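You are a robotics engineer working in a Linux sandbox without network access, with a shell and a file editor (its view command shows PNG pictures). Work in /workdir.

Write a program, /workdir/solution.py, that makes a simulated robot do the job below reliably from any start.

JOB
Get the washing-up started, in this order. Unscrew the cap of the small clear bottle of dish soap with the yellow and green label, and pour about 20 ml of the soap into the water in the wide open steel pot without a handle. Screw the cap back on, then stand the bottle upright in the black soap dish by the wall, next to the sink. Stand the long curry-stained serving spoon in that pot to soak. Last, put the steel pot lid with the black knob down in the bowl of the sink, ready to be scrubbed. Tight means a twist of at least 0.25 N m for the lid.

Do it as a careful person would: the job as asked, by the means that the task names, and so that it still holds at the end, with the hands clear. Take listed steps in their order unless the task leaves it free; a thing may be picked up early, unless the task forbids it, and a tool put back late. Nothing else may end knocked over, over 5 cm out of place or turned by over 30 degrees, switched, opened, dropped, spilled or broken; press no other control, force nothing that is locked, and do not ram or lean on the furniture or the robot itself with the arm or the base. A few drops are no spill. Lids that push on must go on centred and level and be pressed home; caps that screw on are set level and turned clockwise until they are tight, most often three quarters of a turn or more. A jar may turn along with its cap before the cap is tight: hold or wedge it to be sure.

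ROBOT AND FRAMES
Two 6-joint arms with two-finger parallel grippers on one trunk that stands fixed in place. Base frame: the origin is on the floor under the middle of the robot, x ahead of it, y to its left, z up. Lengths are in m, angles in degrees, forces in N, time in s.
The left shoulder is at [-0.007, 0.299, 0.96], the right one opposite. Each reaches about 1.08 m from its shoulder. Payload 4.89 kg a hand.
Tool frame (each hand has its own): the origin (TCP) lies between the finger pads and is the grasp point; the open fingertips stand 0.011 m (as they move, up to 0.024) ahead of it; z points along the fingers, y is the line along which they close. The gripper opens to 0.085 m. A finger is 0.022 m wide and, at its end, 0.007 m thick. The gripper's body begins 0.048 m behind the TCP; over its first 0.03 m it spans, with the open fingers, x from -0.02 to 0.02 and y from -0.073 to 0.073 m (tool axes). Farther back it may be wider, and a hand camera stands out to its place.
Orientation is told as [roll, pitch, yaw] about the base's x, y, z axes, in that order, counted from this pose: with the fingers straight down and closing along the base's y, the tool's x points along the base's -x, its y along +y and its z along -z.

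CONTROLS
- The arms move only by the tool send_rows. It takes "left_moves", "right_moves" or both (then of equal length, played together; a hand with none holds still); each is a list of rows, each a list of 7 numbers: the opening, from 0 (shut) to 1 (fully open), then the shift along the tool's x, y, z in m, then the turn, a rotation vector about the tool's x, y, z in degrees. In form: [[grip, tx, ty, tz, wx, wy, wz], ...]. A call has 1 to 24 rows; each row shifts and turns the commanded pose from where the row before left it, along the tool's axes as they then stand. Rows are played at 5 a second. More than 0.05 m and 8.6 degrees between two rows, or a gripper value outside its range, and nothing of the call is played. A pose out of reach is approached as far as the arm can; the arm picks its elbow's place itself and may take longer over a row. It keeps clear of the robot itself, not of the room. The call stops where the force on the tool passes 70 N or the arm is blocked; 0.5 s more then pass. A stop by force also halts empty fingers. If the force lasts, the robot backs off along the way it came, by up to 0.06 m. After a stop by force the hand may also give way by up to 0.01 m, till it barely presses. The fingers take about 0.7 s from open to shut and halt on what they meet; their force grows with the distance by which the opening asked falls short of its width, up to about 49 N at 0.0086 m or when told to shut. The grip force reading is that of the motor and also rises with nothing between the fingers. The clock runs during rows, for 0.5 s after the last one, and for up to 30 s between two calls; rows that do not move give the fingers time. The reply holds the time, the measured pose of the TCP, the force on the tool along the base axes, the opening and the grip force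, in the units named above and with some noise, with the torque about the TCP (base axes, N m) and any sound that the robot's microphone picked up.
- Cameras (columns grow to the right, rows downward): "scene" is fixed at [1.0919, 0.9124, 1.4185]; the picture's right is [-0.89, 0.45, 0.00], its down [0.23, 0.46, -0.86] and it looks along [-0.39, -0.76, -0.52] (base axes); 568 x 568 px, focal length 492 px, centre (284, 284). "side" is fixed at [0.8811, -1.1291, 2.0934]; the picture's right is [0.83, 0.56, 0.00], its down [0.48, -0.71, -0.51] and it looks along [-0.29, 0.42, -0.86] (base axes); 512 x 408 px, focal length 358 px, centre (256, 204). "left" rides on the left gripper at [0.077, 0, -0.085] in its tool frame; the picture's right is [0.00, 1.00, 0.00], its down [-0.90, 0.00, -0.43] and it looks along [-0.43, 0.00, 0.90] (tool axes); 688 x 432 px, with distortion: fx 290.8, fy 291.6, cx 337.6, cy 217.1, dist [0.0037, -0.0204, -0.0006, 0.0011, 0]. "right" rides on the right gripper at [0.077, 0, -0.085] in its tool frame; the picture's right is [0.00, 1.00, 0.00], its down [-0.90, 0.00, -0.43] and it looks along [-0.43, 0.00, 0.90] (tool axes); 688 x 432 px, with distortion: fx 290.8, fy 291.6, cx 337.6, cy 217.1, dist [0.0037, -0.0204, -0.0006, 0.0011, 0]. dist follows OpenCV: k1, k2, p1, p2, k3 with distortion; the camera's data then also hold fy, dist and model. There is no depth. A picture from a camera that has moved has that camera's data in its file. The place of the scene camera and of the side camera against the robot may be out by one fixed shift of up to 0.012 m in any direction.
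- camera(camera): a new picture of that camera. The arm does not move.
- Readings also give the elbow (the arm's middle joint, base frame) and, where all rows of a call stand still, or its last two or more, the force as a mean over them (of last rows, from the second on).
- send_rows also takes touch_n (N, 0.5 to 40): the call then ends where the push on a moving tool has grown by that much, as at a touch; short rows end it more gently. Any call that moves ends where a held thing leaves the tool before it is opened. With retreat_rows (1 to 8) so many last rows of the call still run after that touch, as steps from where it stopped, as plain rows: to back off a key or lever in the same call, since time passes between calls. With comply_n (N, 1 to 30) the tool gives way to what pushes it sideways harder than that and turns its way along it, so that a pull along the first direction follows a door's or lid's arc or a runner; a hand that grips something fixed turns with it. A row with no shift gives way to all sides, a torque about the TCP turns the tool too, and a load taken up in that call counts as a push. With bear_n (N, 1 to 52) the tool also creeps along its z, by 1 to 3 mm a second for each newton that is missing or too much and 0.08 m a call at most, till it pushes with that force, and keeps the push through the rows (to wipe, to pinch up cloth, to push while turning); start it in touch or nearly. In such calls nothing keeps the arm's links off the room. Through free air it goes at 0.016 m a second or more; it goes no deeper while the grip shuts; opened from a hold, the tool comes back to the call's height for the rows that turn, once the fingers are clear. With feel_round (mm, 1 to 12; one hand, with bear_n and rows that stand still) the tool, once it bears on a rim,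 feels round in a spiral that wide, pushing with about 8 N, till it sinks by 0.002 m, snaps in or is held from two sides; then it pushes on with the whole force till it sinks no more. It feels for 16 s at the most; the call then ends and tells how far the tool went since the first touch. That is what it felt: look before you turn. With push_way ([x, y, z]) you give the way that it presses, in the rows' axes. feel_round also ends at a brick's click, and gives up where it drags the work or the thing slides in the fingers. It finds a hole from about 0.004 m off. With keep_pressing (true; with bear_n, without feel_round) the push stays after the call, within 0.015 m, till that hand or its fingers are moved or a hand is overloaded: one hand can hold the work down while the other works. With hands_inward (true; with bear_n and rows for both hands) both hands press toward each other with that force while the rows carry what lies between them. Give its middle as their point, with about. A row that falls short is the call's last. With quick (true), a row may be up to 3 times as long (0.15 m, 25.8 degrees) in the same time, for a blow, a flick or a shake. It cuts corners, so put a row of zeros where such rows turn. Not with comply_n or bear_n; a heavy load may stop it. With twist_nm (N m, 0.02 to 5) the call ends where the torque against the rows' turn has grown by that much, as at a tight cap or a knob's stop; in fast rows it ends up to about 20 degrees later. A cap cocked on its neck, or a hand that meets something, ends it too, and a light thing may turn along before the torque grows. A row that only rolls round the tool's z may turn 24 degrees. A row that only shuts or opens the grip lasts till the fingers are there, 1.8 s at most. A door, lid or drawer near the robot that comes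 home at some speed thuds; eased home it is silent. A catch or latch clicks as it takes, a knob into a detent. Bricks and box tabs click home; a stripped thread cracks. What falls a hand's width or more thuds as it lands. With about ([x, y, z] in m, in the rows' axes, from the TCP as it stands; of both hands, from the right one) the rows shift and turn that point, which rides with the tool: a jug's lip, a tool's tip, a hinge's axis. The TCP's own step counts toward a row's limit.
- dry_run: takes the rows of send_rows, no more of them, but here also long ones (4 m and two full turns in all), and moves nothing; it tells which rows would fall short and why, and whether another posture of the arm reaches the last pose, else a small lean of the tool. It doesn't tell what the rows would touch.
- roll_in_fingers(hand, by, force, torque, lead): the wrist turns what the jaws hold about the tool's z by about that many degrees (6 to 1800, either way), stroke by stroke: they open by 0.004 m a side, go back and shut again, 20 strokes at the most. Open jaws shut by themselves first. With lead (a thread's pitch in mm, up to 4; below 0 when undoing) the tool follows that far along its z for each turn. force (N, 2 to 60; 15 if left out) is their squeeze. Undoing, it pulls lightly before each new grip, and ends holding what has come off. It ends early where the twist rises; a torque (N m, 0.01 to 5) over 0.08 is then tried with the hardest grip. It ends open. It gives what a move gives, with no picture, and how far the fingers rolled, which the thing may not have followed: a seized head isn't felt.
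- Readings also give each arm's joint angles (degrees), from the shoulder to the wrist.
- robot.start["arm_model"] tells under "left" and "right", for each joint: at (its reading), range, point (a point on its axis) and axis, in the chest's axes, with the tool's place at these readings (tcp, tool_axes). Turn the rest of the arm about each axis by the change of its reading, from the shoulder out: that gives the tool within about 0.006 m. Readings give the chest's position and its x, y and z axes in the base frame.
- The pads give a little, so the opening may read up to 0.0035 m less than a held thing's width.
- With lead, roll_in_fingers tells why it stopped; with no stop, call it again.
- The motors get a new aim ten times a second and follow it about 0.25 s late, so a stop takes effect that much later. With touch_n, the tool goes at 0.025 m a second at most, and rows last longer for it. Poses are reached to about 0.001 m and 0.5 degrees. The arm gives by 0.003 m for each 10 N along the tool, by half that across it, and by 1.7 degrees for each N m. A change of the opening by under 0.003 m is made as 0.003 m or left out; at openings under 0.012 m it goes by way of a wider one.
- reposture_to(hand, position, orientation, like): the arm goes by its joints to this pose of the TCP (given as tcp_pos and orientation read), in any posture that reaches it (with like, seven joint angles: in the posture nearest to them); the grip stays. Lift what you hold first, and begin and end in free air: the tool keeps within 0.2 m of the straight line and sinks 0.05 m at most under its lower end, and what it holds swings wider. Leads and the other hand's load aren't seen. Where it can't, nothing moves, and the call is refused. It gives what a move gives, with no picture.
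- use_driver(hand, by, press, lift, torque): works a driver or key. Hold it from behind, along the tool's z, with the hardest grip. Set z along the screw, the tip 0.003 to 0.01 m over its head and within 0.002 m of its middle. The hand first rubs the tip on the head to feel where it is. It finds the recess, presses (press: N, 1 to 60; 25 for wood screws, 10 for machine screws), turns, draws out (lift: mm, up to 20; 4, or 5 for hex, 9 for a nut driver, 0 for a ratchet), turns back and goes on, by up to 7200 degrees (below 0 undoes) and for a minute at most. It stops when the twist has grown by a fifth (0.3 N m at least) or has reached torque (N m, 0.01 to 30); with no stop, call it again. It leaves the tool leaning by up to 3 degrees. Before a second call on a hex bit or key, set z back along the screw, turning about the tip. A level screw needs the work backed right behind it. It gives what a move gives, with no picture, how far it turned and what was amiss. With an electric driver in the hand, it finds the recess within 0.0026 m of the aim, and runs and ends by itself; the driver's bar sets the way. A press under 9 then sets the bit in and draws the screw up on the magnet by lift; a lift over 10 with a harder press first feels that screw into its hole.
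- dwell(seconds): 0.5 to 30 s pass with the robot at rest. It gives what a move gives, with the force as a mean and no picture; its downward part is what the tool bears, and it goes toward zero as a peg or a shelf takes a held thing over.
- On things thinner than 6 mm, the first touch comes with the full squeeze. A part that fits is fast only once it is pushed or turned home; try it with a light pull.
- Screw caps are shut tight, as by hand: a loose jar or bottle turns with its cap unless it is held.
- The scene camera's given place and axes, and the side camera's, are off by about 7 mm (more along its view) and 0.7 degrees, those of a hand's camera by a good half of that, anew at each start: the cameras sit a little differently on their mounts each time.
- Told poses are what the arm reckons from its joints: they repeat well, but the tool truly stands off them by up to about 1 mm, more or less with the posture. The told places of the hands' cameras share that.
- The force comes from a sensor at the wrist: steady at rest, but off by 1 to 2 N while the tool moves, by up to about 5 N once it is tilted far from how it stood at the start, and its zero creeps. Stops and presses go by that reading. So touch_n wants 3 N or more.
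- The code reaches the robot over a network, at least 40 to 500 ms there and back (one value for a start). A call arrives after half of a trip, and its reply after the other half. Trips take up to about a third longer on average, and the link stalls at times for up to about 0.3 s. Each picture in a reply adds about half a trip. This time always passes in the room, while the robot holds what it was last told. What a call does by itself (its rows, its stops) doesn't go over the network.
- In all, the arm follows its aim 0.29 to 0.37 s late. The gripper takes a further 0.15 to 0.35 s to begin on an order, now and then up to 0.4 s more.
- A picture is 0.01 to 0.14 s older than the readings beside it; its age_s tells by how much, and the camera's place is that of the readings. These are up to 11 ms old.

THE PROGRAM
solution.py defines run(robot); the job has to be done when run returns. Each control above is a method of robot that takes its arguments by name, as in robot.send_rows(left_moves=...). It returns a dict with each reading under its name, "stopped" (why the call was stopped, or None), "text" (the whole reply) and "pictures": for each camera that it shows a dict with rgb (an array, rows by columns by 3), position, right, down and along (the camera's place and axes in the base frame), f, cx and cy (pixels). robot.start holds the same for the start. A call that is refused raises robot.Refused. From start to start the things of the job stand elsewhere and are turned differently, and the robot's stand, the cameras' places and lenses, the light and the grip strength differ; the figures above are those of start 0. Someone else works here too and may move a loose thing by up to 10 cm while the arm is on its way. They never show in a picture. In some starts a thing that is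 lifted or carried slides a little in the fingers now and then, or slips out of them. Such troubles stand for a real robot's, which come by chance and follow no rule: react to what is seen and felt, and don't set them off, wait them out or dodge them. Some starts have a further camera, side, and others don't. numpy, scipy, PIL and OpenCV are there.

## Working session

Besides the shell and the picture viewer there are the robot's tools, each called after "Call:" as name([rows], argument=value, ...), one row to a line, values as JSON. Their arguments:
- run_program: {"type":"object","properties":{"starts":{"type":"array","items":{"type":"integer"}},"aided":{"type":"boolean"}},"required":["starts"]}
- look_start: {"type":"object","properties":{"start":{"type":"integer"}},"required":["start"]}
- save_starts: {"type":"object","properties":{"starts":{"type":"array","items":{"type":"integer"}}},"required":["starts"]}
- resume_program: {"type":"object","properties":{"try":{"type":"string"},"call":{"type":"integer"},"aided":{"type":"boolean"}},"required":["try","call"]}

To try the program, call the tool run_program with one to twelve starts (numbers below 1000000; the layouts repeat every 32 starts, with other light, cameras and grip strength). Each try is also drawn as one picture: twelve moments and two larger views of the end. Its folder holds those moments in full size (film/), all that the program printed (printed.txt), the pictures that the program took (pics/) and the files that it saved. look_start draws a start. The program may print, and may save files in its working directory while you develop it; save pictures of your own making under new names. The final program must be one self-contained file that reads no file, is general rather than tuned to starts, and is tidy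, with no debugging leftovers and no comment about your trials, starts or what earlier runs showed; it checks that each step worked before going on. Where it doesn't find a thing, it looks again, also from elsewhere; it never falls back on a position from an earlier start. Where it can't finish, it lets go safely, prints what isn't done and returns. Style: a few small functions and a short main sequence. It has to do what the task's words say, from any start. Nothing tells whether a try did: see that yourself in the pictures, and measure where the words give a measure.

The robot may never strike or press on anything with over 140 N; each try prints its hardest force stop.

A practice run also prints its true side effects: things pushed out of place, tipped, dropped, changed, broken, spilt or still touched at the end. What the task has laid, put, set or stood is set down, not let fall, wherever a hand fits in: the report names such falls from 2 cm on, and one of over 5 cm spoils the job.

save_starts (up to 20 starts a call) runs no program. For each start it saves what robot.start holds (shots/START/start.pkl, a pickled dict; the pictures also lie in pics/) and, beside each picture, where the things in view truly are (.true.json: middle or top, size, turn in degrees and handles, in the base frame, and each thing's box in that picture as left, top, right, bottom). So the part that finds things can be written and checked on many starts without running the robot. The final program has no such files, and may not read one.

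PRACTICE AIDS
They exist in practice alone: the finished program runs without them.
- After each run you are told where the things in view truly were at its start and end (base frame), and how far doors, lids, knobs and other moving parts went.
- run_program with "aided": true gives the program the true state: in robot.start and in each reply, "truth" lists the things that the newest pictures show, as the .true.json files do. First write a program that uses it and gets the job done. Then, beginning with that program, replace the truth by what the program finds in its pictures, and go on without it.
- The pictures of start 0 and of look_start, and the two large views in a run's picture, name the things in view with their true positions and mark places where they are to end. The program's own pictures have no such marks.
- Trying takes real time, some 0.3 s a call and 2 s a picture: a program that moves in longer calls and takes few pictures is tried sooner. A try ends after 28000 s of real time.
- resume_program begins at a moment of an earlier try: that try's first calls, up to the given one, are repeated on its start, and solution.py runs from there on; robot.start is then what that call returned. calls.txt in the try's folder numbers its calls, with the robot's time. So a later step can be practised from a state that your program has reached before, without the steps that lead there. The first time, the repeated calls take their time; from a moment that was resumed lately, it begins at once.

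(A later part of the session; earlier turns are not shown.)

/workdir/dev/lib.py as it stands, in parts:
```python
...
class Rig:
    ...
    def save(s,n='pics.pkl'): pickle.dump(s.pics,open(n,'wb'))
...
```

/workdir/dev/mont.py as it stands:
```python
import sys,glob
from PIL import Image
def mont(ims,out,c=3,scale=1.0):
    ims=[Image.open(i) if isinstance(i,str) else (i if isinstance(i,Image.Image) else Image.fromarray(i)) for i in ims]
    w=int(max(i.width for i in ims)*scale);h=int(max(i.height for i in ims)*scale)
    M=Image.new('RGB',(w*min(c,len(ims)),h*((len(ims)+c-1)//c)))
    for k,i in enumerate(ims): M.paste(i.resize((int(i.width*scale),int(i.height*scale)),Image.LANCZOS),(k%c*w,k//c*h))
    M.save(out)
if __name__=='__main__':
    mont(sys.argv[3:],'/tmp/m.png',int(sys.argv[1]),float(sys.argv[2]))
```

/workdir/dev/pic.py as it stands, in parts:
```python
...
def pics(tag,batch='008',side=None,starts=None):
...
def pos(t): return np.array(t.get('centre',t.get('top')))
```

```bash
cd /workdir/dev; wc a4.py; cat a4.py
```

```text
  655  3604 28959 a4.py
"""Start the washing-up: soap into the pot, bottle into its dish, spoon into the pot, lid into the sink.

Things are found in the hand cameras' pictures by fitting their outlines. Lengths are in m, angles in degrees.
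"""
from collections import namedtuple
from contextlib import suppress

import cv2
import numpy as np
from scipy.ndimage import map_coordinates
from scipy.spatial.transform import Rotation

UP = np.array([0.0, 0.0, 1.0])
FINGERS_DOWN = np.diag([-1.0, 1.0, -1.0])
OPEN = 0.085
COUNTER = 0.85
CAP_GRIP = COUNTER + 0.158
KNOB_GRIP = COUNTER + 0.055
POT_RIM = COUNTER + 0.105
SINK_DEPTH = 0.17
BENCH = np.array([0.71, -0.28, COUNTER])  # free spot where both hands can work on the bottle
DOSE = 20.0  # ml
ML_PER_M = 1710.0  # inner cross-section of the bottle
READY = 85.0  # tilt at which the soap has run up to the neck and nothing flows yet


class Trouble(Exception):
    """A step cannot be finished."""


class Setback(Trouble):
    """Something has slipped or been moved, and the step is worth another go."""


# ---------------------------------------------------------------- geometry

def rot(vector):
    return Rotation.from_rotvec(vector, degrees=True).as_matrix()


def rotvec(matrix):
    return Rotation.from_matrix(matrix).as_rotvec(degrees=True)


def heading(azimuth):
    return rot(azimuth * UP)[:, 0]


def tool(azimuth, dip=90):
    """Tool axes with the fingers pointing that way and dipping below the horizontal."""
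    return rot(azimuth * UP) @ rot([0, dip - 90, 0]) @ FINGERS_DOWN


def at(place, height):
    return np.array([place[0], place[1], height])


def apart(a, b):
    return np.hypot(a[0] - b[0], a[1] - b[1])


def wrap(angle):
    return (angle + 180) % 360 - 180


# ---------------------------------------------------------------- what things look like
# An edge is two rows of points, just inside and just outside an outline, in the thing's own frame, with the
# weights on log red, green, blue and grain that should read higher inside. Differences of logs depend neither on
# the light nor on a colour cast.

Edge = namedtuple("Edge", "inside outside colour gain", defaults=[1.0])
Shape = namedtuple("Shape", "name edges step sure turn_step views", defaults=[0, ()])
RED, GREEN, BLUE, GRAIN = np.eye(4)
COOL, TEAL, LIME, DARK = BLUE - RED, GREEN - RED, 3 * GREEN - 2 * RED - BLUE, -(RED + GREEN + BLUE) / 3


def oval(a, b, z, gap, arc=(0, 360), count=24, x=0.0):
    t = np.radians(arc[0] + (np.arange(count) + 0.5) * (arc[1] - arc[0]) / count)
    return np.array([np.c_[x + (a + g) * np.cos(t), (b + g) * np.sin(t), np.full(count, z)] for g in (-gap, gap)])


def line(start, end, outward, count=6):
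    return np.array([np.linspace(start, end, count) + sign * np.array(outward) for sign in (-1, 1)])


def flanks(start, end, gap, count=6):
    left = line(start, end, [0, gap, 0], count)
    return np.hstack([left, left * [1, -1, 1]])


def border(corners, z, gap, count):
    corners = [at(corner, z) for corner in corners]
    sides = zip(corners, corners[1:] + corners[:1])
    return np.hstack([line(a, b, gap * np.cross(b - a, UP) / apart(a, b), count) for a, b in sides])


def stripe(inside, outside, colour):
    """The edge for a thin line that stands out from both of its sides."""
    return Edge(np.vstack([(inside + outside) / 2] * 2), np.vstack([inside, outside]), colour)


CAP_EDGE = Edge(*np.hstack([oval(0.0145, 0.0145, 0.163, 0.0025, (-110, 110), 16),
                            oval(0.0145, 0.0145, 0.142, 0.0025, (110, 250), 8),
                            flanks([0, 0.0145, 0.144], [0, 0.0145, 0.156], 0.0025, 3)]), 7 * BLUE - 6 * RED)
BODY_EDGE = Edge(*flanks([0, 0.027, 0.015], [0, 0.027, 0.085], 0.015), 3 * LIME, 1.7)
KNOB_EDGE = Edge(*oval(0.0195, 0.0195, 0.052, 0.004, (-120, 120)), 2 * DARK)
DISH_OUTLINE = [(0.153, -0.057), (0.135, 0.0), (0.142, 0.033), (0.06, 0.085), (-0.025, 0.106), (-0.085, 0.086),
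                (-0.13, 0.03), (-0.15, -0.055), (-0.1, -0.078), (0.03, -0.082)]
SINK_OUTLINE = [(0.228, -0.202), (0.228, 0.202), (-0.228, 0.202), (-0.228, -0.202)]

# Shapes without a turn step are round and always face the camera. Views are the spots that a search looks at.
BOTTLE = Shape("soap bottle", [CAP_EDGE, BODY_EDGE], 0.003, 0.75,
               views=[(0.65, -0.07), (0.79, -0.12), (0.8, 0.08), (0.78, -0.27), (0.64, 0.1), (0.63, -0.25)])
POT = Shape("pot", [Edge(*oval(0.103, 0.103, 0.105, 0.007, count=48), 6 * COOL - 1.5 * GRAIN)], 0.005, 0.55,
            views=[(0.78, 0.15), (0.74, 0.03), (0.8, 0.28)])
SPOON = Shape("spoon", [Edge(*oval(0.04, 0.028, 0.018, 0.006, count=16, x=0.095), -4 * COOL - DARK),
                        Edge(*flanks([-0.115, 0.008, 0.002], [0.04, 0.006, 0.021], 0.006, 10), 12 * COOL)],
              0.008, 0.58, 4, [(0.7, 0.44), (0.66, 0.28), (0.7, 0.62), (0.76, 0.46)])
LID = Shape("pot lid", [KNOB_EDGE, Edge(*oval(0.108, 0.108, 0.004, 0.007, count=48), 12 * COOL, 1.5)], 0.004, 0.62,
            views=[(0.63, -0.93), (0.48, -0.96), (0.74, -0.98), (0.62, -0.76)])
DISH = Shape("soap dish", [Edge(*border(DISH_OUTLINE, 0.05, 0.01, 4), 1.5 * DARK)], 0.008, 0.62, 4,
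             [(0.56, -1.22), (0.48, -1.17), (0.62, -1.17)])
SINK = Shape("sink", [stripe(*border(SINK_OUTLINE, 0.0, 0.014, 10), 2 * DARK)], 0.004, 0.55, 4,
             [(0.16, -0.93), (0.25, -0.93), (0.16, -0.85)])
LABEL = Shape("label", [Edge(*[oval(0.029, 0.0215, z, 0, (182, 240), 10)[0] for z in (0.011, 0.007)], 1.5 * TEAL),
                        Edge(*np.hstack([line([-0.029, 0, 0.013], [-0.029, 0, 0.027], [0, 0.0015, 0]),
                                         line([-0.004, -0.0192, 0.013], [-0.004, -0.0192, 0.024], [0, -0.002, 0])]),
                             1.5 * TEAL)], 0.002, 0.45, 4)
SOAP = Shape("soap", [Edge(*oval(0.0275, 0.02, 0.0, 0.003, (25, 160)), 2 * GREEN - BLUE)], 0.001, 0.3, 4)
COLLAR = Shape("neck", [stripe(*oval(0.0127, 0.0127, 0.139, 0.003), 5 * BLUE - 3 * RED)], 0.001, 0.55)
SOAKING = Shape("spoon", [Edge(*oval(0.028, 0.028, 0.025, 0.011), -4 * COOL)], 0.006, 0.52)
KNOB = Shape("pot lid", [KNOB_EDGE], 0.004, 0.7)


class View:
    """A picture in which shapes are looked for. A pose is [x, y, z, turn] of a thing's foot."""

    def __init__(self, picture):
        lens = np.array([[picture["f"], 0, picture["cx"]], [0, picture["fy"], picture["cy"]], [0, 0, 1.0]])
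        rgb = cv2.undistort(np.float32(picture["rgb"]) + 8, lens, np.array(picture["dist"], float))
        logs = np.log(cv2.GaussianBlur(np.maximum(rgb, 1), (0, 0), 0.8))
        detail = np.abs(logs - cv2.GaussianBlur(logs, (0, 0), 2)).mean(2)
        grain = np.log(cv2.medianBlur(np.uint8(np.minimum(1500 * detail, 255)), 7) + np.float32(8))
        self.channels = np.where(cv2.erode(rgb, np.ones((5, 5)))[..., :1] < 7, np.nan, np.dstack([logs, grain]))
        self.eye = np.array(picture["position"])
        self.matrix = lens @ np.array([picture["right"], picture["down"], picture["along"]])

    def sample(self, colour, poses, points):
        x, y, z, turn = np.atleast_2d(poses).T[..., None]
        flat = x + 1j * y + np.exp(1j * np.radians(turn)) * (points[:, 0] + 1j * points[:, 1])
        rays = np.stack([flat.real, flat.imag, z + points[:, 2]], -1) - self.eye
        u, v, depth = np.moveaxis(rays @ self.matrix.T, -1, 0)
        depth = np.maximum(depth, 1e-3)
        return map_coordinates(self.channels @ np.float32(colour), [v / depth, u / depth], order=1, cval=np.nan)

    def score(self, shape, poses):
        """Near 1 where every edge of the shape shows its contrast all along."""
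        scores = []
        for edge in shape.edges:
            contrast = self.sample(edge.colour, poses, edge.inside) - self.sample(edge.colour, poses, edge.outside)
            scores.append(np.minimum(1, edge.gain * np.nan_to_num(np.tanh(contrast)).mean(1)))
        return (np.mean(scores, 0) + np.min(scores, 0)) / 2

    def fit(self, shape, pose, span):
        """The best pose within span of the given one, on a coarse and then a fine grid, and its score."""
        step = np.array([shape.step] * 3 + [shape.turn_step or 360])
        for _ in range(2):
            ticks = [middle + size * np.arange(-(half // size), half // size + 1)
                     for middle, half, size in zip(pose, span, step)]
            poses = np.stack(np.meshgrid(*ticks), -1).reshape(-1, 4)
            if not shape.turn_step:
                poses[:, 3] = np.degrees(np.arctan2(poses[:, 1] - self.eye[1], poses[:, 0] - self.eye[0]))
            scores = np.concatenate([self.score(shape, some) for some in np.array_split(poses, 1 + len(poses) // 20000)])
            pose, span, step = poses[scores.argmax()], np.minimum(span, 2 * step), step / 4
        return np.average(poses, 0, np.maximum(scores - scores.max() + 0.05, 0)), scores.max()

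    def find(self, shape, near, reach, turning=0, floor=COUNTER):
        """The pose of the shape within reach of a place, or None."""
        pose, score = self.fit(shape, [*at(near, floor), near[3] if turning and len(near) > 3 else 0],
                               [reach, reach, 0, turning])
        return pose if score >= shape.sure else None

    def glimpse(self, shape, pose):
        """Whether a partly hidden thing is still at its pose rather than anywhere near it."""
        there, around = (self.fit(shape, pose, [reach, reach, 0, 0])[1] for reach in (0.02, 0.12))
        return there > max(0.28, around - 0.04)

    def label_turn(self, bottle):
        """How far the bottle is turned from showing its narrow end, with the label on the right half."""
        across = np.arange(-0.04, 0.04, 0.0005)
        patch = np.array([[-0.02, y, z] for z in np.arange(0.008, 0.034, 0.003) for y in across])
        pose = [*at(bottle, COUNTER), 0]
        teal = across[(self.sample(TEAL, pose, patch).reshape(-1, len(across)) > 0.6).any(0)]
        if len(teal) < 4:
            return 90.0
        turn = np.degrees(np.arcsin(np.clip((0.0155 - 0.0005 * len(teal)) / 0.03, -1, 1)))
        ends = np.percentile(teal, [5, 95]) + [-0.006, 0.006]
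        beside = np.array([[-0.02, y, z] for y in ends for z in np.linspace(0.008, 0.02, 8)])
        right, left = self.sample(LIME, pose, beside).reshape(2, -1).mean(1)
        return turn if left > right else wrap(180 - turn)


# ---------------------------------------------------------------- the arms

class Hand:
    """One arm, moved by poses in the base frame."""

    def __init__(self, robot, side, readings):
        self.robot, self.side, self.readings = robot, side, readings
        self.mirror = 1 if side == "left" else -1
        self.shoulder = np.add(robot.start["arm_model"][side]["point"][0], robot.start["chest position"])
        self.opening = OPEN

    @property
    def pos(self):
        return np.array(self.readings[self.side + "_tcp_pos"])

    @property
    def axes(self):
        angles = self.readings[self.side + "_orientation"]
        return Rotation.from_euler("xyz", angles, degrees=True).as_matrix() @ FINGERS_DOWN

    @property
    def width(self):
        return self.readings[self.side + "_width"]

    def call(self, control, **arguments):
        """Use a control and tell why it stopped, if it did."""
        reply = getattr(self.robot, control)(**arguments)
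        self.readings.update(reply)
        if "left the tool" in (reply["stopped"] or ""):
            raise Setback(f"the {self.side} hand lost what it held")
        return reply["stopped"] or ""

    def look(self):
        return View(self.robot.camera(camera=self.side)["pictures"][self.side])

    def send(self, rows, **options):
        for first in range(0, len(rows), 24):
            moves = [[self.opening / OPEN, *map(float, row)] for row in rows[first:first + 24]]
            stopped = self.call("send_rows", **{self.side + "_moves": moves}, **options)
            if stopped and not options:
                raise Trouble(f"the {self.side} hand was {stopped}")
            if stopped:
                return True
        return False

    def follow(self, goals, step=0.04, **options):
        """Go through (position, axes) goals, turning the wrist the way that stays in its range. True on a stop."""
        path = [(self.pos, self.axes)]
        for goal, goal_axes in goals:
            point, axes = path[-1]
            swing = self.azimuth(goal, goal_axes) - self.azimuth(point, axes)
            tilt = rotvec(axes.T @ rot(-swing * UP) @ goal_axes)
            count = int(max(np.linalg.norm(goal - point) / step, (abs(swing) + np.linalg.norm(tilt)) / 8)) + 1
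            path += [(point + t * (goal - point), rot(t * swing * UP) @ axes @ rot(t * tilt))
                     for t in np.arange(1, count + 1) / count]
        rows = [[*(a.T @ (q - p)), *rotvec(a.T @ b)] for (p, a), (q, b) in zip(path, path[1:])]
        stopped = self.send(rows, **options)
        if not stopped and np.linalg.norm(self.pos - path[-1][0]) > 0.015:
            raise Trouble(f"the {self.side} hand cannot reach {path[-1][0].round(2)}")
        return stopped

    def move(self, point, axes=None, **options):
        return self.follow([(point, self.axes if axes is None else axes)], **options)

    def grip(self, opening):
        self.opening = opening
        self.send([[0] * 6])
        return self.width

    def lower(self, height, step=0.002):
        """Sink at most to that height. True if something bears the hand's load, felt twice at the same place."""
        felt = np.inf
        while self.move(at(self.pos, height), step=step, touch_n=3):
            if felt - self.pos[2] < 0.002:
                return True
            felt = self.pos[2]
        return False

    def release(self, opening=OPEN, back=0.08):
        self.grip(opening)
        self.move(self.pos - back * self.axes[:, 2], step=0.025)

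    def bearing(self, point):
        """The direction of the arm's plane when it reaches for the point."""
        x, y = point[:2] - self.shoulder[:2]
        return np.degrees(np.arctan2(y, x) + self.mirror * np.arcsin(0.134 / np.hypot(x, y)))

    def azimuth(self, point, axes):
        """The tool's turn about the vertical, within half a turn of the arm's bearing."""
        quaternion, bearing = Rotation.from_matrix(axes @ FINGERS_DOWN).as_quat(), self.bearing(point)
        return bearing + wrap(2 * np.degrees(np.arctan2(quaternion[2], quaternion[3])) - bearing)

    def stretch(self, point, axes):
        """The distance that upper arm and forearm have to span for a pose."""
        wrist = point - 0.242 * axes[:, 2]
        sideways = heading(self.bearing(wrist) + 90)
        link = np.cross(axes[:, 2], sideways)
        return np.linalg.norm(wrist + 0.134 * self.mirror * sideways - 0.1 * link / np.linalg.norm(link) - self.shoulder)

    def lean(self, point, back=0.0, azimuth=None):
        """The most upright axes with which the arm reaches the point, or that far back from it along the tool."""
        bearing = self.bearing(point)
        upright = tool(bearing if azimuth is None else bearing + np.clip(wrap(azimuth - bearing), -171, 171))
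        for angle in range(0, 70, 5):
            axes = rot(-angle * heading(bearing + 90)) @ upright
            if self.stretch(point - back * axes[:, 2], axes) < 0.795:
                break
        return axes

    def face(self, spot, distance=0.37):
        """Point the hand at a spot of the worktop from above."""
        spot = at(spot, COUNTER)
        axes = self.lean(spot, distance)
        self.move(spot - distance * axes[:, 2], axes)

    def park(self):
        self.move(np.array([0.55, 0.5 * self.mirror, 1.2]), tool(0))


# ---------------------------------------------------------------- finding, taking and setting down

def sightings(hand, shape, hint=None):
    """Look for a thing from one view after another and yield its pose whenever it shows."""
    for spot in ([] if hint is None else [hint, hint]) + 2 * shape.views:
        hand.face(spot)
        pose = hand.look().find(shape, spot[:2], 0.27 if shape is SINK else 0.21, 180 if shape is SPOON else 0)
        if pose is not None:
            yield pose
    raise Trouble(f"the {shape.name} could not be found or taken")


def locate(hand, shape):
    """The pose of a thing, once two looks agree on it."""
    for pose in sightings(hand, shape):
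        hand.face(pose, 0.3)
        again = hand.look().find(shape, pose, 0.12)
        if again is not None and apart(again, pose) < 0.03:
            return again


def close_in(hand, shape, pose, grasp, check):
    """Come down on a thing, aiming from above and looking once more on the way. False if it has not stayed put."""
    def aim(back, **options):
        point, azimuth = grasp(pose)
        axes = hand.lean(point + 0.07 * UP, azimuth=azimuth)
        return not hand.move(point - back * axes[:, 2], axes, **options)

    aim(0.12)
    pose = hand.look().find(shape, pose, 0.12, 30 if shape.turn_step else 0)
    if pose is None or not aim(check, step=0.005, touch_n=5):
        return False
    again = hand.look().find(shape, pose, 0.12, 30 if shape.turn_step else 0)
    return again is not None and apart(again, pose) < 0.015 and aim(0, step=0.005, touch_n=5)


def take(hand, shape, grasp, check, widths, opening=OPEN, hint=None, axes_for=None):
    """Find a thing and shut the fingers on it."""
    for pose in sightings(hand, shape, hint):
        hand.opening = opening
        if close_in(hand, shape, pose, grasp, check):
            if axes_for:
                hand.move(hand.pos, axes_for(hand.pos))
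            if widths[0] < hand.grip(0) < widths[1]:
                return
        hand.release(opening)
        hand.opening = OPEN


def over(hand, place, height):
    """The pose that holds the load that much higher and over a place, the tool turning along with the arm."""
    return at(place, hand.pos[2] + height), rot((hand.bearing(place) - hand.bearing(hand.pos)) * UP) @ hand.axes


def carry(hand, height, goals, shape=None, pose=None):
    """Lift the load and take it through the goals. If the thing it is meant for has gone from there, put it back."""
    start = hand.pos
    way = [(start + height * UP, hand.axes), *goals]
    hand.follow(way[:1], step=0.015)
    hand.follow(way[1:], step=0.03)
    if shape and not hand.look().glimpse(shape, pose):
        hand.follow(way[::-1], step=0.03)
        set_down(hand, start[2])
        raise Setback(f"the {shape.name} is no longer where it was")
    return way


def set_down(hand, height):
    """Lower the load until it rests, with the tool at about that height."""
    if hand.lower(height + 0.04, 0.005):
        raise Trouble(f"something is in the way of the {hand.side} hand's load")
    if not hand.lower(height - 0.014):
        raise Setback(f"the {hand.side} hand felt nothing where its load should stand")


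def confirm(hand, shape, spot, reach, floor=COUNTER):
    """See that a thing is where it was put, rising a little between the looks."""
    for _ in range(4):
        if hand.look().find(shape, spot, reach, floor=floor) is not None:
            return
        hand.move(hand.pos + 0.015 * UP - 0.015 * heading(hand.bearing(hand.pos)))
    raise Setback(f"the {shape.name} does not show where it was put")


def persist(hand, step, *arguments):
    """Run a step anew whenever its load slips from the hand."""
    for _ in range(3):
        try:
            return step(*arguments)
        except Setback:
            hand.release()
    return step(*arguments)


def let_go(hand):
    """Set down whatever the hand holds and draw back."""
    with suppress(Trouble, hand.robot.Refused):
        if hand.width > hand.opening + 0.001:
            hand.lower(COUNTER - SINK_DEPTH, 0.004)
    with suppress(Trouble, hand.robot.Refused):
        hand.release()


# ---------------------------------------------------------------- the bottle

SIDE_GRIP = tool(0, 30)
WAY_IN = [(BENCH + [-0.16, 0.3, 0.3], tool(0, 50)), (BENCH + [-0.14, 0, 0.17], SIDE_GRIP)]


def take_cap(hand, goal, height, hint):
    """Grip the bottle by its cap, leaning as far as it takes to reach both it and the goal."""
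    def axes_for(point):
        there = hand.lean(at(goal, CAP_GRIP + height))
        there = rot((hand.bearing(point) - hand.bearing(goal)) * UP) @ there
        return max(there, hand.lean(point + height * UP), key=lambda axes: axes[2, 2])
    take(hand, BOTTLE, lambda pose: (at(pose, CAP_GRIP), None), 0.015, (0.026, 0.032), hint=hint, axes_for=axes_for)


def bring_bottle(hand, goal, height, hint):
    take_cap(hand, goal, height, hint)
    carry(hand, height, [over(hand, goal, height)])
    set_down(hand, CAP_GRIP)


def stand_off(left, bottle, back=0.06):
    """Hold the open left hand a little short of the bottle and look at it."""
    left.move(at(bottle, COUNTER + 0.085) - back * SIDE_GRIP[:, 2], SIDE_GRIP, step=0.025)
    return left.look()


def square_up(left, right, hint):
    """Stand the bottle on the bench spot, narrow end to the left hand, the right hand centred on its cap."""
    left.park()
    bring_bottle(right, BENCH, 0.06, hint)
    right.grip(OPEN)
    right.move(at(BENCH, CAP_GRIP + 0.002), tool(0))
    left.follow(WAY_IN)
    turn = stand_off(left, BENCH).label_turn(BENCH)
    right.move(at(BENCH, CAP_GRIP + 0.002), tool(np.copysign(90, turn)))
    if not 0.026 < right.grip(0) < 0.032:
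        raise Setback("the cap is not between the fingers")
    for _ in range(6):
        right.move(at(BENCH, CAP_GRIP + 0.006), rot(-turn * UP) @ right.axes)
        turn = left.look().label_turn(BENCH)
        if abs(turn) < 4 and right.lower(CAP_GRIP - 0.01, 0.001):
            return
    raise Trouble("the bottle could not be turned toward the left hand")


def gauge(left, near):
    """Where the left camera sees the bottle standing, and how many ml of soap it sees in it."""
    for back in (0.06, 0.09, 0.075, 0.12):
        view = stand_off(left, near, back)
        bottle = view.find(LABEL, near[:2], 0.11, 28)
        if bottle is not None:
            surface, score = view.fit(SOAP, bottle + [0, 0, 0.04, 0], [0, 0.003, 0.037, 0])
            if score >= SOAP.sure:
                return bottle, ML_PER_M * (surface[2] - COUNTER)
    raise Trouble("the soap's level cannot be seen")


def hold_body(left, bottle):
    if left.move(at(bottle, COUNTER + 0.085), step=0.005, touch_n=5) or not 0.038 < left.grip(0.03) < 0.047:
        raise Trouble("the left hand could not grip the bottle")


def unscrew(right):
    """Take the cap off. Returns the tool's position as it came free, and where the neck shows from above that."""
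    for force in (30, 45, 60):
        if "come off" in right.call("roll_in_fingers", hand="right", by=-900, force=force, lead=-3):
            right.opening, free = 0.0, right.pos
            right.move(free + 0.03 * UP, step=0.008)
            return free, see_neck(right, free)
    raise Trouble("the cap does not come off")


def see_neck(right, free):
    for rise in (0.05, 0.06, 0.08):
        right.move(free + rise * UP, tool(0))
        neck = right.look().find(COLLAR, free, 0.03)
        if neck is not None:
            return neck[:3]
    raise Trouble("the bottle's open neck cannot be seen")


def screw_on(right, free, neck):
    """Seat the cap on the neck, turn it home and try it with a twist."""
    for _ in range(3):
        seat = free + see_neck(right, free) - neck
        right.move(seat + 0.025 * UP, step=0.01)
        right.move(seat - 0.016 * UP, step=0.0015, touch_n=3)
        if right.pos[2] > seat[2]:
            right.send([[0] * 6] * 3, bear_n=6, feel_round=4)
        if right.pos[2] < seat[2] + 0.006:
            break
    else:
        raise Trouble("the cap does not go onto the neck")
    for _ in range(3):
        right.grip(0.045)
        right.move(at(right.pos, CAP_GRIP + 0.003), tool(0))
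        right.call("roll_in_fingers", hand="right", by=900, force=20, lead=3, torque=0.45)
        right.grip(0.045)
        right.move(at(right.pos, CAP_GRIP + 0.002), tool(0))
        right.grip(0)
        if right.send([[0, 0, 0, 0, 0, 2]] * 10, twist_nm=0.3):
            return right.release()
    raise Trouble("the cap does not get tight")


def pour_pose(pot, tilt):
    """The left hand's pose that tips the bottle sideways, its mouth ending over the middle of the pot."""
    part = tilt / READY
    return at(pot, POT_RIM + 0.12 - 0.022 * part) - [0, 0.075, 0], rot([-tilt, 0, 0]) @ tool(20 * part, 30)


def pour(left, pot, level, wanted):
    """Carry the open bottle to the pot, dip it once, as far as gives about the wanted ml, and stand it back."""
    tilt = np.clip(112.0 - 0.5 * (level - 40) + 0.72 * (wanted - 20), 100, 119)
    home = left.pos
    way = carry(left, 0.14, [pour_pose(pot, t) for t in (0, 30, 60)], POT, pot)
    try:
        left.move(*pour_pose(pot, READY))
        left.call("dwell", seconds=2)
        dip = np.r_[0, 0, 0, left.axes.T @ [(READY - tilt) / 4, 0, 0]]
        left.send([dip] * 4 + [0 * dip] * 3 + [-dip] * 4)
    finally:
        left.follow(way[:0:-1])
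    left.call("dwell", seconds=3)
    left.follow(way[:1], step=0.03)
    set_down(left, home[2])


def dose(left, pot, full, bias):
    """Pour until the level in the bottle has dropped by the dose. Ends with the bottle held on the worktop."""
    level = full
    for _ in range(6):
        try:
            pour(left, pot, level, DOSE - (full - level))
            left.grip(OPEN)
        except Setback:
            left.release()
            left.follow(WAY_IN[::-1])
            pot = locate(left, POT)
            left.follow(WAY_IN)
        bottle, level = gauge(left, BENCH)
        hold_body(left, bottle[:3] + bias)
        if full - level > DOSE - 2:
            print(f"Poured {full - level:.0f} ml of soap.")
            return
    raise Trouble(f"only {full - level:.0f} ml came out")


def add_soap(left, right):
    pot = locate(left, POT)
    left.park()
    bottle = next(sightings(right, BOTTLE))
    if apart(bottle, right.shoulder) > max(1.0, apart(bottle, left.shoulder)):
        right.park()
        spot = BENCH + [0, 0.1, 0]
        persist(left, bring_bottle, left, spot, 0.12, bottle)
        left.release()
        bottle = spot
    persist(right, square_up, left, right, bottle)
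    seen, full = gauge(left, BENCH)
    hold_body(left, BENCH)
    free, neck = unscrew(right)
    right.move(free + [-0.04, -0.2, 0.18])
    held = left.pos
    dose(left, pot, full, BENCH - seen[:3])
    shift = at(left.pos - held, 0)
    right.move(free + shift + [0, -0.04, 0.1])
    screw_on(right, free + shift, neck + shift)
    left.release()
    left.follow(WAY_IN[::-1])
    left.park()


def stand_bottle(right):
    dish = next(sightings(right, DISH))
    spot = dish[:3] + [-0.05, 0.008, 0]  # the half without the scrub pad
    take_cap(right, spot, 0.08, BENCH)
    carry(right, 0.08, [over(right, spot, 0.08)], DISH, dish)
    set_down(right, CAP_GRIP + 0.004)
    right.release()
    right.move(right.pos + 0.06 * UP)
    right.face(spot)
    confirm(right, BOTTLE, spot, 0.04)


# ---------------------------------------------------------------- the spoon and the pot lid

def soak_spoon(left):
    pot = locate(left, POT)
    take(left, SPOON, lambda pose: (at(pose, 0.877) + 0.015 * heading(pose[3]), pose[3]), 0.028, (0.0012, 0.016), 0.05)
    azimuth = left.bearing(pot) + np.copysign(125, left.azimuth(left.pos, left.axes) - left.bearing(left.pos))
    axes = tool(azimuth, 127)
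    rest = at(pot, COUNTER + 0.005) + 0.055 * heading(azimuth) + 0.119 * axes[:, 0] - 0.01 * axes[:, 2]
    carry(left, 0.18, [(rest + 0.135 * UP, axes)], POT, pot)
    set_down(left, rest[2])
    left.release(0.035)
    left.opening = OPEN
    left.move(left.pos + 0.1 * UP)
    left.park()
    left.face(pot, 0.33)
    confirm(left, SOAKING, pot, 0.07)
    left.park()


def sink_lid(right):
    sink = next(sightings(right, SINK))[:3] + [0, 0.008, 0]
    take(right, LID, lambda pose: (at(pose, KNOB_GRIP), None), 0.03, (0.035, 0.043))
    carry(right, 0.07, [over(right, sink, 0.07)])
    set_down(right, KNOB_GRIP - SINK_DEPTH)
    right.grip(OPEN)
    right.move(right.pos + 0.15 * UP)
    confirm(right, KNOB, sink, 0.05, COUNTER - SINK_DEPTH)
    right.move(right.pos + [0.1, 0.15, 0.2])


def run(robot):
    readings = dict(robot.start)
    left, right = Hand(robot, "left", readings), Hand(robot, "right", readings)
    steps = [("soap into the pot and cap back on", lambda: add_soap(left, right)),
             ("bottle into the soap dish", lambda: persist(right, stand_bottle, right)),
             ("spoon into the pot", lambda: persist(left, soak_spoon, left)),
             ("lid into the sink", lambda: persist(right, sink_lid, right))]
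    for done, (_, step) in enumerate(steps):
        try:
            step()
        except (Trouble, robot.Refused) as trouble:
            let_go(right)
            let_go(left)
            print(f"Not done: {'; '.join(name for name, _ in steps[done:])} ({trouble}).")
            return
```

```bash
cd /workdir; ls; ls runs | tail -20; cat dev/rec.py; cat dev/build.sh; cat dev/pic.py; cat dev/scores.py
```

```text
dev
pics
runs
shots
solution.py
start0
summ.py
010_start23
010_start26
010_start4
010_start6
010_start8
011_start16
011_start18
011_start21
012_start1
012_start10
012_start13
012_start15
012_start2
012_start24
012_start25
012_start27
012_start28
012_start29
012_start31
012_start7


# ---- development recorder (not part of the final program)
import pickle as _pickle, time as _time, sys as _sys, traceback as _tb
np.set_printoptions(precision=4, suppress=True, linewidth=170)
def _stack(n=2):
    fr = _sys._getframe(n); st = []
    while fr and len(st) < 9 and fr.f_code.co_name != 'run': st.append(fr.f_code.co_name); fr = fr.f_back
    return st
class _Rec:
    def __init__(s, robot):
        s._r = robot; s.start = robot.start; s.Refused = robot.Refused; s.log = []
    def __getattr__(s, name):
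        def f(**k):
            r = getattr(s._r, name)(**k); st = _stack()
            e = {a: b for a, b in r.items() if a != 'pictures'}
            e.update(call=name, args=k, stack=st, wall=_time.time()); s.log.append(e)
            tag = '<'.join(x for x in st if x not in ('look', 'call', 'send', 'follow', 'move', 'persist'))
            if name == 'camera': print('PIC', len(s.log), k['camera'], tag)
            if r['stopped']: print('  stop', len(s.log), r.get('clock'), tag, r['stopped'][:75], r.get('left_tcp_pos'), r.get('right_tcp_pos'))
            return r
        return f
_fit = View.fit
def _fit_logged(self, shape, pose, span):
    p, sc = _fit(self, shape, pose, span); print('  fit', shape.name, p, round(float(sc), 2), 'LOW' if sc < shape.sure else ''); return p, sc
View.fit = _fit_logged
_lt = View.label_turn
def _lt_logged(self, b):
    t = _lt(self, b); print('  turn', round(float(t), 1)); return t
View.label_turn = _lt_logged
_gauge = gauge
def gauge(*a):
    r = _gauge(*a); print('  level %.1f' % r[1]); return r
_init = Setback.__init__
def _sb(self, *a): _init(self, *a); print('! setback: %s' % a[0])
Setback.__init__ = _sb
_run = run
def run(robot):
    rec = _Rec(robot); out = _sys.stdout
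    class Tee:
        def write(s, t):
            open('log.txt', 'a').write(t)
            if t.startswith(('!','Poured')) or 'Not done' in t: out.write(t + '\n')
        def flush(s): pass
    _sys.stdout = Tee()
    try: _run(rec)
    except Exception as e: print(_tb.format_exc()); print('!%r in %s' % (e, [f.name for f in _tb.extract_tb(e.__traceback__)][2:]))
    finally:
        _sys.stdout = out; _pickle.dump(rec.log, open('log.pkl', 'wb'))
#!/bin/bash
cd /workdir/dev; cat "$@" > /workdir/solution.py
import glob,pickle,re,numpy as np,os
from cam import *
from mont import mont
_c={}
def log(d):
    if d not in _c: _c[d]=pickle.load(open(d+'/log.pkl','rb'))
    return _c[d]
def pics(tag,batch='008',side=None,starts=None):
    out=[]
    for d in sorted(glob.glob(f'/workdir/runs/{batch}_start*'),key=lambda d:(int(d.split('start')[1]),d)):
        if not os.path.exists(d+'/log.txt') or not os.path.exists(d+'/log.pkl'): continue
        if starts is not None and int(d.split('start')[1]) not in starts: continue
        files=sorted([f for f in glob.glob(d+'/pics/*.png') if not os.path.basename(f).startswith('000')],key=lambda f:int(os.path.basename(f).split('_')[0]))
        lines=[m for m in (re.match(r'PIC (\d+) (\w+) ?(.*)',l) for l in open(d+'/log.txt')) if m]
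        for m,f in zip(lines,files):
            assert m[2] in f,(m,f)
            if re.fullmatch(tag,m[3].strip()) and side in (None,m[2]):
                n=int(m[1]); c=load(f); c.update(run=d,n=n,start=int(d.split('start')[1]),tag=m[3],side=m[2],file=f)
                L=log(d); rd={}; T={}
                for e in L[:n]:
                    rd.update(e)
                    for t in e.get('truth',[]):
                        if 'centre' in t or t['name'] not in T: T[t['name']]=t
                c['rd']=rd; c['T']=T; c['seen']={t['name']:t for t in L[n-1].get('truth',[])}; out.append(c)
    return out
def rect(c,centre,z,half=(.15,.15),mm=0.5,yaw=0,grid=0.02):
    a=np.radians(yaw); ex=np.array([np.cos(a),np.sin(a),0]); ey=np.array([-np.sin(a),np.cos(a),0])
    xs=np.arange(-half[0],half[0],mm/1e3); ys=np.arange(half[1],-half[1],-mm/1e3)
    P=np.array([centre[0],centre[1],z])+xs[None,:,None]*ex+ys[:,None,None]*ey
    uv=proj(c,P).astype('f4'); im=cv2.remap(c['rgb'],uv[...,0],uv[...,1],cv2.INTER_CUBIC)
    im=np.clip(im*(200/np.percentile(im,97)),0,255).astype('uint8')
    if grid:
        for i in range(-20,21):
            for j in range(-20,21):
                u,v=int((i*grid+half[0])*1e3/mm),int((half[1]-j*grid)*1e3/mm)
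                cv2.circle(im,(u,v),3 if i==j==0 else 1,(255,0,0) if (i%5 or j%5) else (0,255,255),-1)
    return im
def pos(t): return np.array(t.get('centre',t.get('top')))
import sys,glob,re,collections,numpy as np
R=collections.defaultdict(list)
for d in sorted(glob.glob(f'/workdir/runs/{sys.argv[1]}_start*')):
    s=d.split('start')[1]; tag=''
    try: lines=open(d+'/log.txt').read().split('\n')
    except Exception: continue
    for l in lines:
        m=re.match(r'PIC \d+ \w+ ?(.*)',l)
        if m: t=m[1].split('<'); tag=t[0]+'..'+t[-1]
        m=re.match(r'  fit (.*?) \[.*\] (-?[\d.]+)',l)
        if m: R[(m[1],tag)].append((float(m[2]),s))
for k,v in sorted(R.items()):
    v.sort(); print(f'{k[0]:12s}{k[1]:28s} n={len(v):3d} med {v[len(v)//2][0]:.2f} low:',' '.join(f'{a:.2f}({b})' for a,b in v[:6]))
```

```bash
cd /workdir; head -70 runs/012_start24/log.txt; cd dev; python3 scores.py 012
```

```text
PIC 2 left sightings<locate<add_soap<<lambda>
  fit pot [0.8148 0.1865 0.85   5.73  ] 0.8 
PIC 4 left locate<add_soap<<lambda>
  fit pot [ 0.8172  0.1898  0.85   -6.0829] 0.74 
PIC 7 right sightings<add_soap<<lambda>
  fit soap bottle [ 0.8588 -0.0456  0.85   10.3331] 0.48 LOW
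PIC 9 right sightings<add_soap<<lambda>
  fit soap bottle [ 0.9227 -0.0344  0.85   24.4493] 0.71 LOW
PIC 11 right sightings<add_soap<<lambda>
  fit soap bottle [ 0.9185 -0.0393  0.85   -7.4   ] 0.88 
PIC 14 right sightings<take<take_cap<bring_bottle<square_up<add_soap<<lambda>
  fit soap bottle [ 0.9167 -0.0365  0.85   16.5677] 0.77 
PIC 16 right close_in<take<take_cap<bring_bottle<square_up<add_soap<<lambda>
  fit soap bottle [ 0.9166 -0.0365  0.85   16.525 ] 0.78 
PIC 18 right close_in<take<take_cap<bring_bottle<square_up<add_soap<<lambda>
  fit soap bottle [ 0.9921  0.0325  0.85   28.9767] 0.88 
PIC 22 right sightings<take<take_cap<bring_bottle<square_up<add_soap<<lambda>
  fit soap bottle [ 0.9157 -0.0363  0.85   17.0312] 0.8 
PIC 24 right close_in<take<take_cap<bring_bottle<square_up<add_soap<<lambda>
  fit soap bottle [ 0.9167 -0.0363  0.85   16.0264] 0.78 
PIC 26 right close_in<take<take_cap<bring_bottle<square_up<add_soap<<lambda>
  fit soap bottle [ 0.992   0.0337  0.85   28.8136] 0.89 
PIC 30 right sightings<take<take_cap<bring_bottle<square_up<add_soap<<lambda>
  fit soap bottle [ 0.8586 -0.0455  0.85   10.3013] 0.47 LOW
PIC 32 right sightings<take<take_cap<bring_bottle<square_up<add_soap<<lambda>
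  fit soap bottle [ 0.9231 -0.0357  0.85   24.2108] 0.69 LOW
PIC 34 right sightings<take<take_cap<bring_bottle<square_up<add_soap<<lambda>
  fit soap bottle [ 0.918  -0.0393  0.85   -7.4118] 0.91 
PIC 36 right close_in<take<take_cap<bring_bottle<square_up<add_soap<<lambda>
  fit soap bottle [ 0.9155 -0.0368  0.85   17.2495] 0.8 
PIC 38 right close_in<take<take_cap<bring_bottle<square_up<add_soap<<lambda>
  fit soap bottle [ 0.992   0.0343  0.85   28.5742] 0.88 
PIC 42 right sightings<take<take_cap<bring_bottle<square_up<add_soap<<lambda>
  fit soap bottle [ 0.9748 -0.2798  0.85   -1.5298] 0.62 LOW
PIC 44 right sightings<take<take_cap<bring_bottle<square_up<add_soap<<lambda>
  fit soap bottle [ 0.5808  0.1805  0.85   74.6494] 0.43 LOW
PIC 46 right sightings<take<take_cap<bring_bottle<square_up<add_soap<<lambda>
  fit soap bottle [ 0.5909 -0.1506  0.85   70.7101] 0.39 LOW
PIC 48 right sightings<take<take_cap<bring_bottle<square_up<add_soap<<lambda>
  fit soap bottle [ 0.8587 -0.0455  0.85   10.2726] 0.47 LOW
PIC 50 right sightings<take<take_cap<bring_bottle<square_up<add_soap<<lambda>
  fit soap bottle [ 0.9241 -0.035   0.85   24.1545] 0.67 LOW
PIC 52 right sightings<take<take_cap<bring_bottle<square_up<add_soap<<lambda>
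  fit soap bottle [ 0.9183 -0.0391  0.85   -7.0817] 0.89 
PIC 54 right close_in<take<take_cap<bring_bottle<square_up<add_soap<<lambda>
  fit soap bottle [ 0.9162 -0.0363  0.85   17.2513] 0.8 
PIC 56 right close_in<take<take_cap<bring_bottle<square_up<add_soap<<lambda>
  fit soap bottle [ 0.9905  0.0322  0.85   28.6903] 0.88 
PIC 60 right sightings<take<take_cap<bring_bottle<square_up<add_soap<<lambda>
  fit soap bottle [ 0.971  -0.2773  0.85   -0.639 ] 0.61 LOW
PIC 62 right sightings<take<take_cap<bring_bottle<square_up<add_soap<<lambda>
  fit soap bottle [ 0.5802  0.301   0.85   81.8038] 0.42 LOW
PIC 64 right sightings<take<take_cap<bring_bottle<square_up<add_soap<<lambda>
  fit soap bottle [ 0.5941 -0.116   0.85   73.1252] 0.37 LOW
Not done: soap into the pot and cap back on; bottle into the soap dish; spoon into the pot; lid into the sink (the soap bottle could not be found or taken).
label       stand_off..lambda>           n= 24 med 0.75 low: 0.55(31) 0.60(31) 0.66(29) 0.70(1) 0.71(15) 0.72(10)
neck        see_neck..lambda>            n= 22 med 0.96 low: 0.93(29) 0.93(29) 0.95(2) 0.95(25) 0.95(25) 0.95(28)
pot         carry..lambda>               n= 48 med 0.41 low: 0.35(1) 0.35(1) 0.36(1) 0.36(1) 0.37(27) 0.37(27)
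pot         locate..lambda>              n= 24 med 0.81 low: 0.60(28) 0.63(28) 0.72(29) 0.74(24) 0.76(25) 0.76(29)
pot         sightings..lambda>           n= 24 med 0.78 low: 0.65(7) 0.66(28) 0.66(7) 0.67(7) 0.69(25) 0.69(25)
pot lid     close_in..lambda>            n= 24 med 0.98 low: 0.83(31) 0.83(31) 0.88(13) 0.89(29) 0.90(29) 0.91(10)
pot lid     confirm..lambda>             n= 11 med 0.99 low: 0.99(1) 0.99(10) 0.99(13) 0.99(15) 0.99(2) 0.99(25)
pot lid     sightings..lambda>           n= 14 med 0.94 low: 0.30(31) 0.42(31) 0.77(28) 0.81(29) 0.87(31) 0.93(13)
sink        sightings..lambda>           n= 13 med 0.68 low: 0.51(29) 0.54(31) 0.57(29) 0.57(7) 0.58(15) 0.65(31)
soap        stand_off..lambda>           n= 24 med 0.70 low: 0.64(2) 0.64(28) 0.65(1) 0.65(28) 0.67(29) 0.67(31)
soap bottle close_in..lambda>            n= 52 med 0.99 low: 0.78(24) 0.78(24) 0.80(24) 0.80(24) 0.80(28) 0.83(29)
soap bottle confirm..lambda>             n= 11 med 0.92 low: 0.86(29) 0.88(15) 0.88(28) 0.89(7) 0.92(13) 0.92(27)
soap bottle sightings..lambda>           n= 53 med 0.96 low: 0.36(10) 0.37(24) 0.39(24) 0.42(24) 0.43(24) 0.46(25)
soap dish   carry..lambda>               n= 22 med 0.52 low: 0.41(7) 0.41(7) 0.46(29) 0.46(29) 0.48(13) 0.48(13)
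soap dish   sightings..lambda>           n= 11 med 0.88 low: 0.84(29) 0.86(31) 0.86(7) 0.87(10) 0.87(15) 0.88(1)
spoon       close_in..lambda>            n= 26 med 0.83 low: 0.40(15) 0.72(13) 0.77(29) 0.78(7) 0.79(10) 0.79(13)
spoon       confirm..lambda>             n= 11 med 0.90 low: 0.68(31) 0.78(2) 0.81(7) 0.88(13) 0.89(28) 0.90(10)
spoon       sightings..lambda>           n= 13 med 0.87 low: 0.58(7) 0.69(7) 0.71(29) 0.82(13) 0.86(27) 0.87(1)
```

```bash
cd /workdir/dev; cat mont.py; cat t8.py; cat > v1.py <<'E'
from pic import *
P=pics('.*','012',starts=[24])
ims=[]
for c in P:
    if c['n'] in (9,11,16,18):
        print(c['n'],{k:np.round(pos(v),3) for k,v in c['seen'].items()})
        ims.append(c['rgb'])
from PIL import Image
Image.fromarray(np.vstack([np.hstack(ims[:2]),np.hstack(ims[2:])])).save('/tmp/a.png')
E
python3 v1.py
```

```text
import sys,glob
from PIL import Image
def mont(ims,out,c=3,scale=1.0):
    ims=[Image.open(i) if isinstance(i,str) else (i if isinstance(i,Image.Image) else Image.fromarray(i)) for i in ims]
    w=int(max(i.width for i in ims)*scale);h=int(max(i.height for i in ims)*scale)
    M=Image.new('RGB',(w*min(c,len(ims)),h*((len(ims)+c-1)//c)))
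    for k,i in enumerate(ims): M.paste(i.resize((int(i.width*scale),int(i.height*scale)),Image.LANCZOS),(k%c*w,k//c*h))
    M.save(out)
if __name__=='__main__':
    mont(sys.argv[3:],'/tmp/m.png',int(sys.argv[1]),float(sys.argv[2]))
from pic import *
from a3 import *
import a3,time
def test(name,shape,P,truth,reach,turning=0,centre=None,quiet=True,far=0.04):
    res=[]; t0=time.time()
    for p in P:
        if 'v' not in p: p['v']=View(p)
        t=p['T'][truth]; g=pos(t); near=(g[:2]+[.033,-.027]) if centre is None else centre(p)
        c,sc=p['v'].fit(shape,[*near,COUNTER,0],[reach,reach,0,turning])
        res.append([p['start'],*(c[:2]-g[:2])*1e3,sc])
    res=np.array(res); d=np.hypot(res[:,1],res[:,2]); ok=d<far*1e3
    print(name,'%.1fs'%((time.time()-t0)/len(P)),'n=%d err max %.0f rms %.1f mean(%.0f,%.0f) scores'%(len(P),d[ok].max(),np.sqrt((d[ok]**2).mean()),*res[ok,1:3].mean(0)),np.sort(res[ok,3])[:5].round(2),'med %.2f'%np.median(res[ok,3]),'wrong',[(int(r[0]),round(r[3],2)) for r in res[~ok]])
def false(name,shape,P,truth,reach,turning=0,clear=0.06):
    out=[]
    for p in P:
        if 'v' not in p: p['v']=View(p)
        g=pos(p['T'][truth]); st=shape.step
        X=np.stack(np.meshgrid(g[0]+np.arange(-reach,reach,st),g[1]+np.arange(-reach,reach,st),[COUNTER],np.arange(-turning,turning+.1,shape.turn_step or 1)),-1).reshape(-1,4)
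        X=X[np.hypot(X[:,0]-g[0],X[:,1]-g[1])>clear]
        if not shape.turn_step: X[:,3]=np.degrees(np.arctan2(X[:,1]-p['v'].eye[1],X[:,0]-p['v'].eye[0]))
        out.append(np.concatenate([p['v'].score(shape,x) for x in np.array_split(X,1+len(X)//20000)]).max())
    print(name,'false',np.sort(out)[::-1][:5].round(2))
9 {'dish soap bottle': array([ 0.911, -0.035,  0.93 ]), 'rice pot': array([0.819, 0.19 , 0.854]), 'black soap dish': array([ 0.604, -1.284,  0.854]), 'serving spoon': array([0.791, 0.394, 0.861]), 'pot lid': array([ 0.796, -0.917,  0.878]), 'sink': array([ 0.19, -1.1 ,  0.68]), 'lid': array([ 0.911, -0.035,  1.002]), 'curd bowl': array([ 0.975, -0.145,  0.872])}
11 {'dish soap bottle': array([ 0.911, -0.035,  0.93 ]), 'rice pot': array([0.819, 0.19 , 0.854]), 'black soap dish': array([ 0.604, -1.284,  0.854]), 'serving spoon': array([0.791, 0.394, 0.861]), 'pot lid': array([ 0.796, -0.917,  0.878]), 'sink': array([ 0.19, -1.1 ,  0.68]), 'lid': array([ 0.911, -0.035,  1.002])}
16 {'dish soap bottle': array([ 0.911, -0.035,  0.93 ]), 'rice pot': array([0.819, 0.19 , 0.854]), 'black soap dish': array([ 0.604, -1.284,  0.854]), 'serving spoon': array([0.791, 0.394, 0.861]), 'pot lid': array([ 0.796, -0.917,  0.878]), 'sink': array([ 0.19, -1.1 ,  0.68]), 'lid': array([ 0.911, -0.035,  1.002]), 'curd bowl': array([ 0.975, -0.145,  0.872]), 'tea tumbler': array([ 1.075, -0.075,  0.901]), 'dishwash paste tub': array([1.058, 0.045, 0.868]), 'dal bowl': array([ 1.015, -0.265,  0.872]), 'sponge': array([1.005, 0.29 , 0.866]), 'sink plug': array([1.135, 0.195, 0.863])}
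18 {'dish soap bottle': array([ 0.911, -0.035,  0.93 ]), 'rice pot': array([0.819, 0.19 , 0.854]), 'black soap dish': array([ 0.604, -1.284,  0.854]), 'serving spoon': array([0.791, 0.394, 0.861]), 'pot lid': array([ 0.796, -0.917,  0.878]), 'sink': array([ 0.19, -1.1 ,  0.68]), 'lid': array([ 0.911, -0.035,  1.002]), 'curd bowl': array([ 0.975, -0.145,  0.872]), 'tea tumbler': array([ 1.075, -0.075,  0.901]), 'dishwash paste tub': array([1.058, 0.045, 0.868]), 'dal bowl': array([ 1.015, -0.265,  0.872]), 'sink plug': array([1.135, 0.195, 0.863]), 'sponge': array([1.005, 0.29 , 0.866]), 'curry plate': array([ 1.215, -0.2  ,  0.862])}
```

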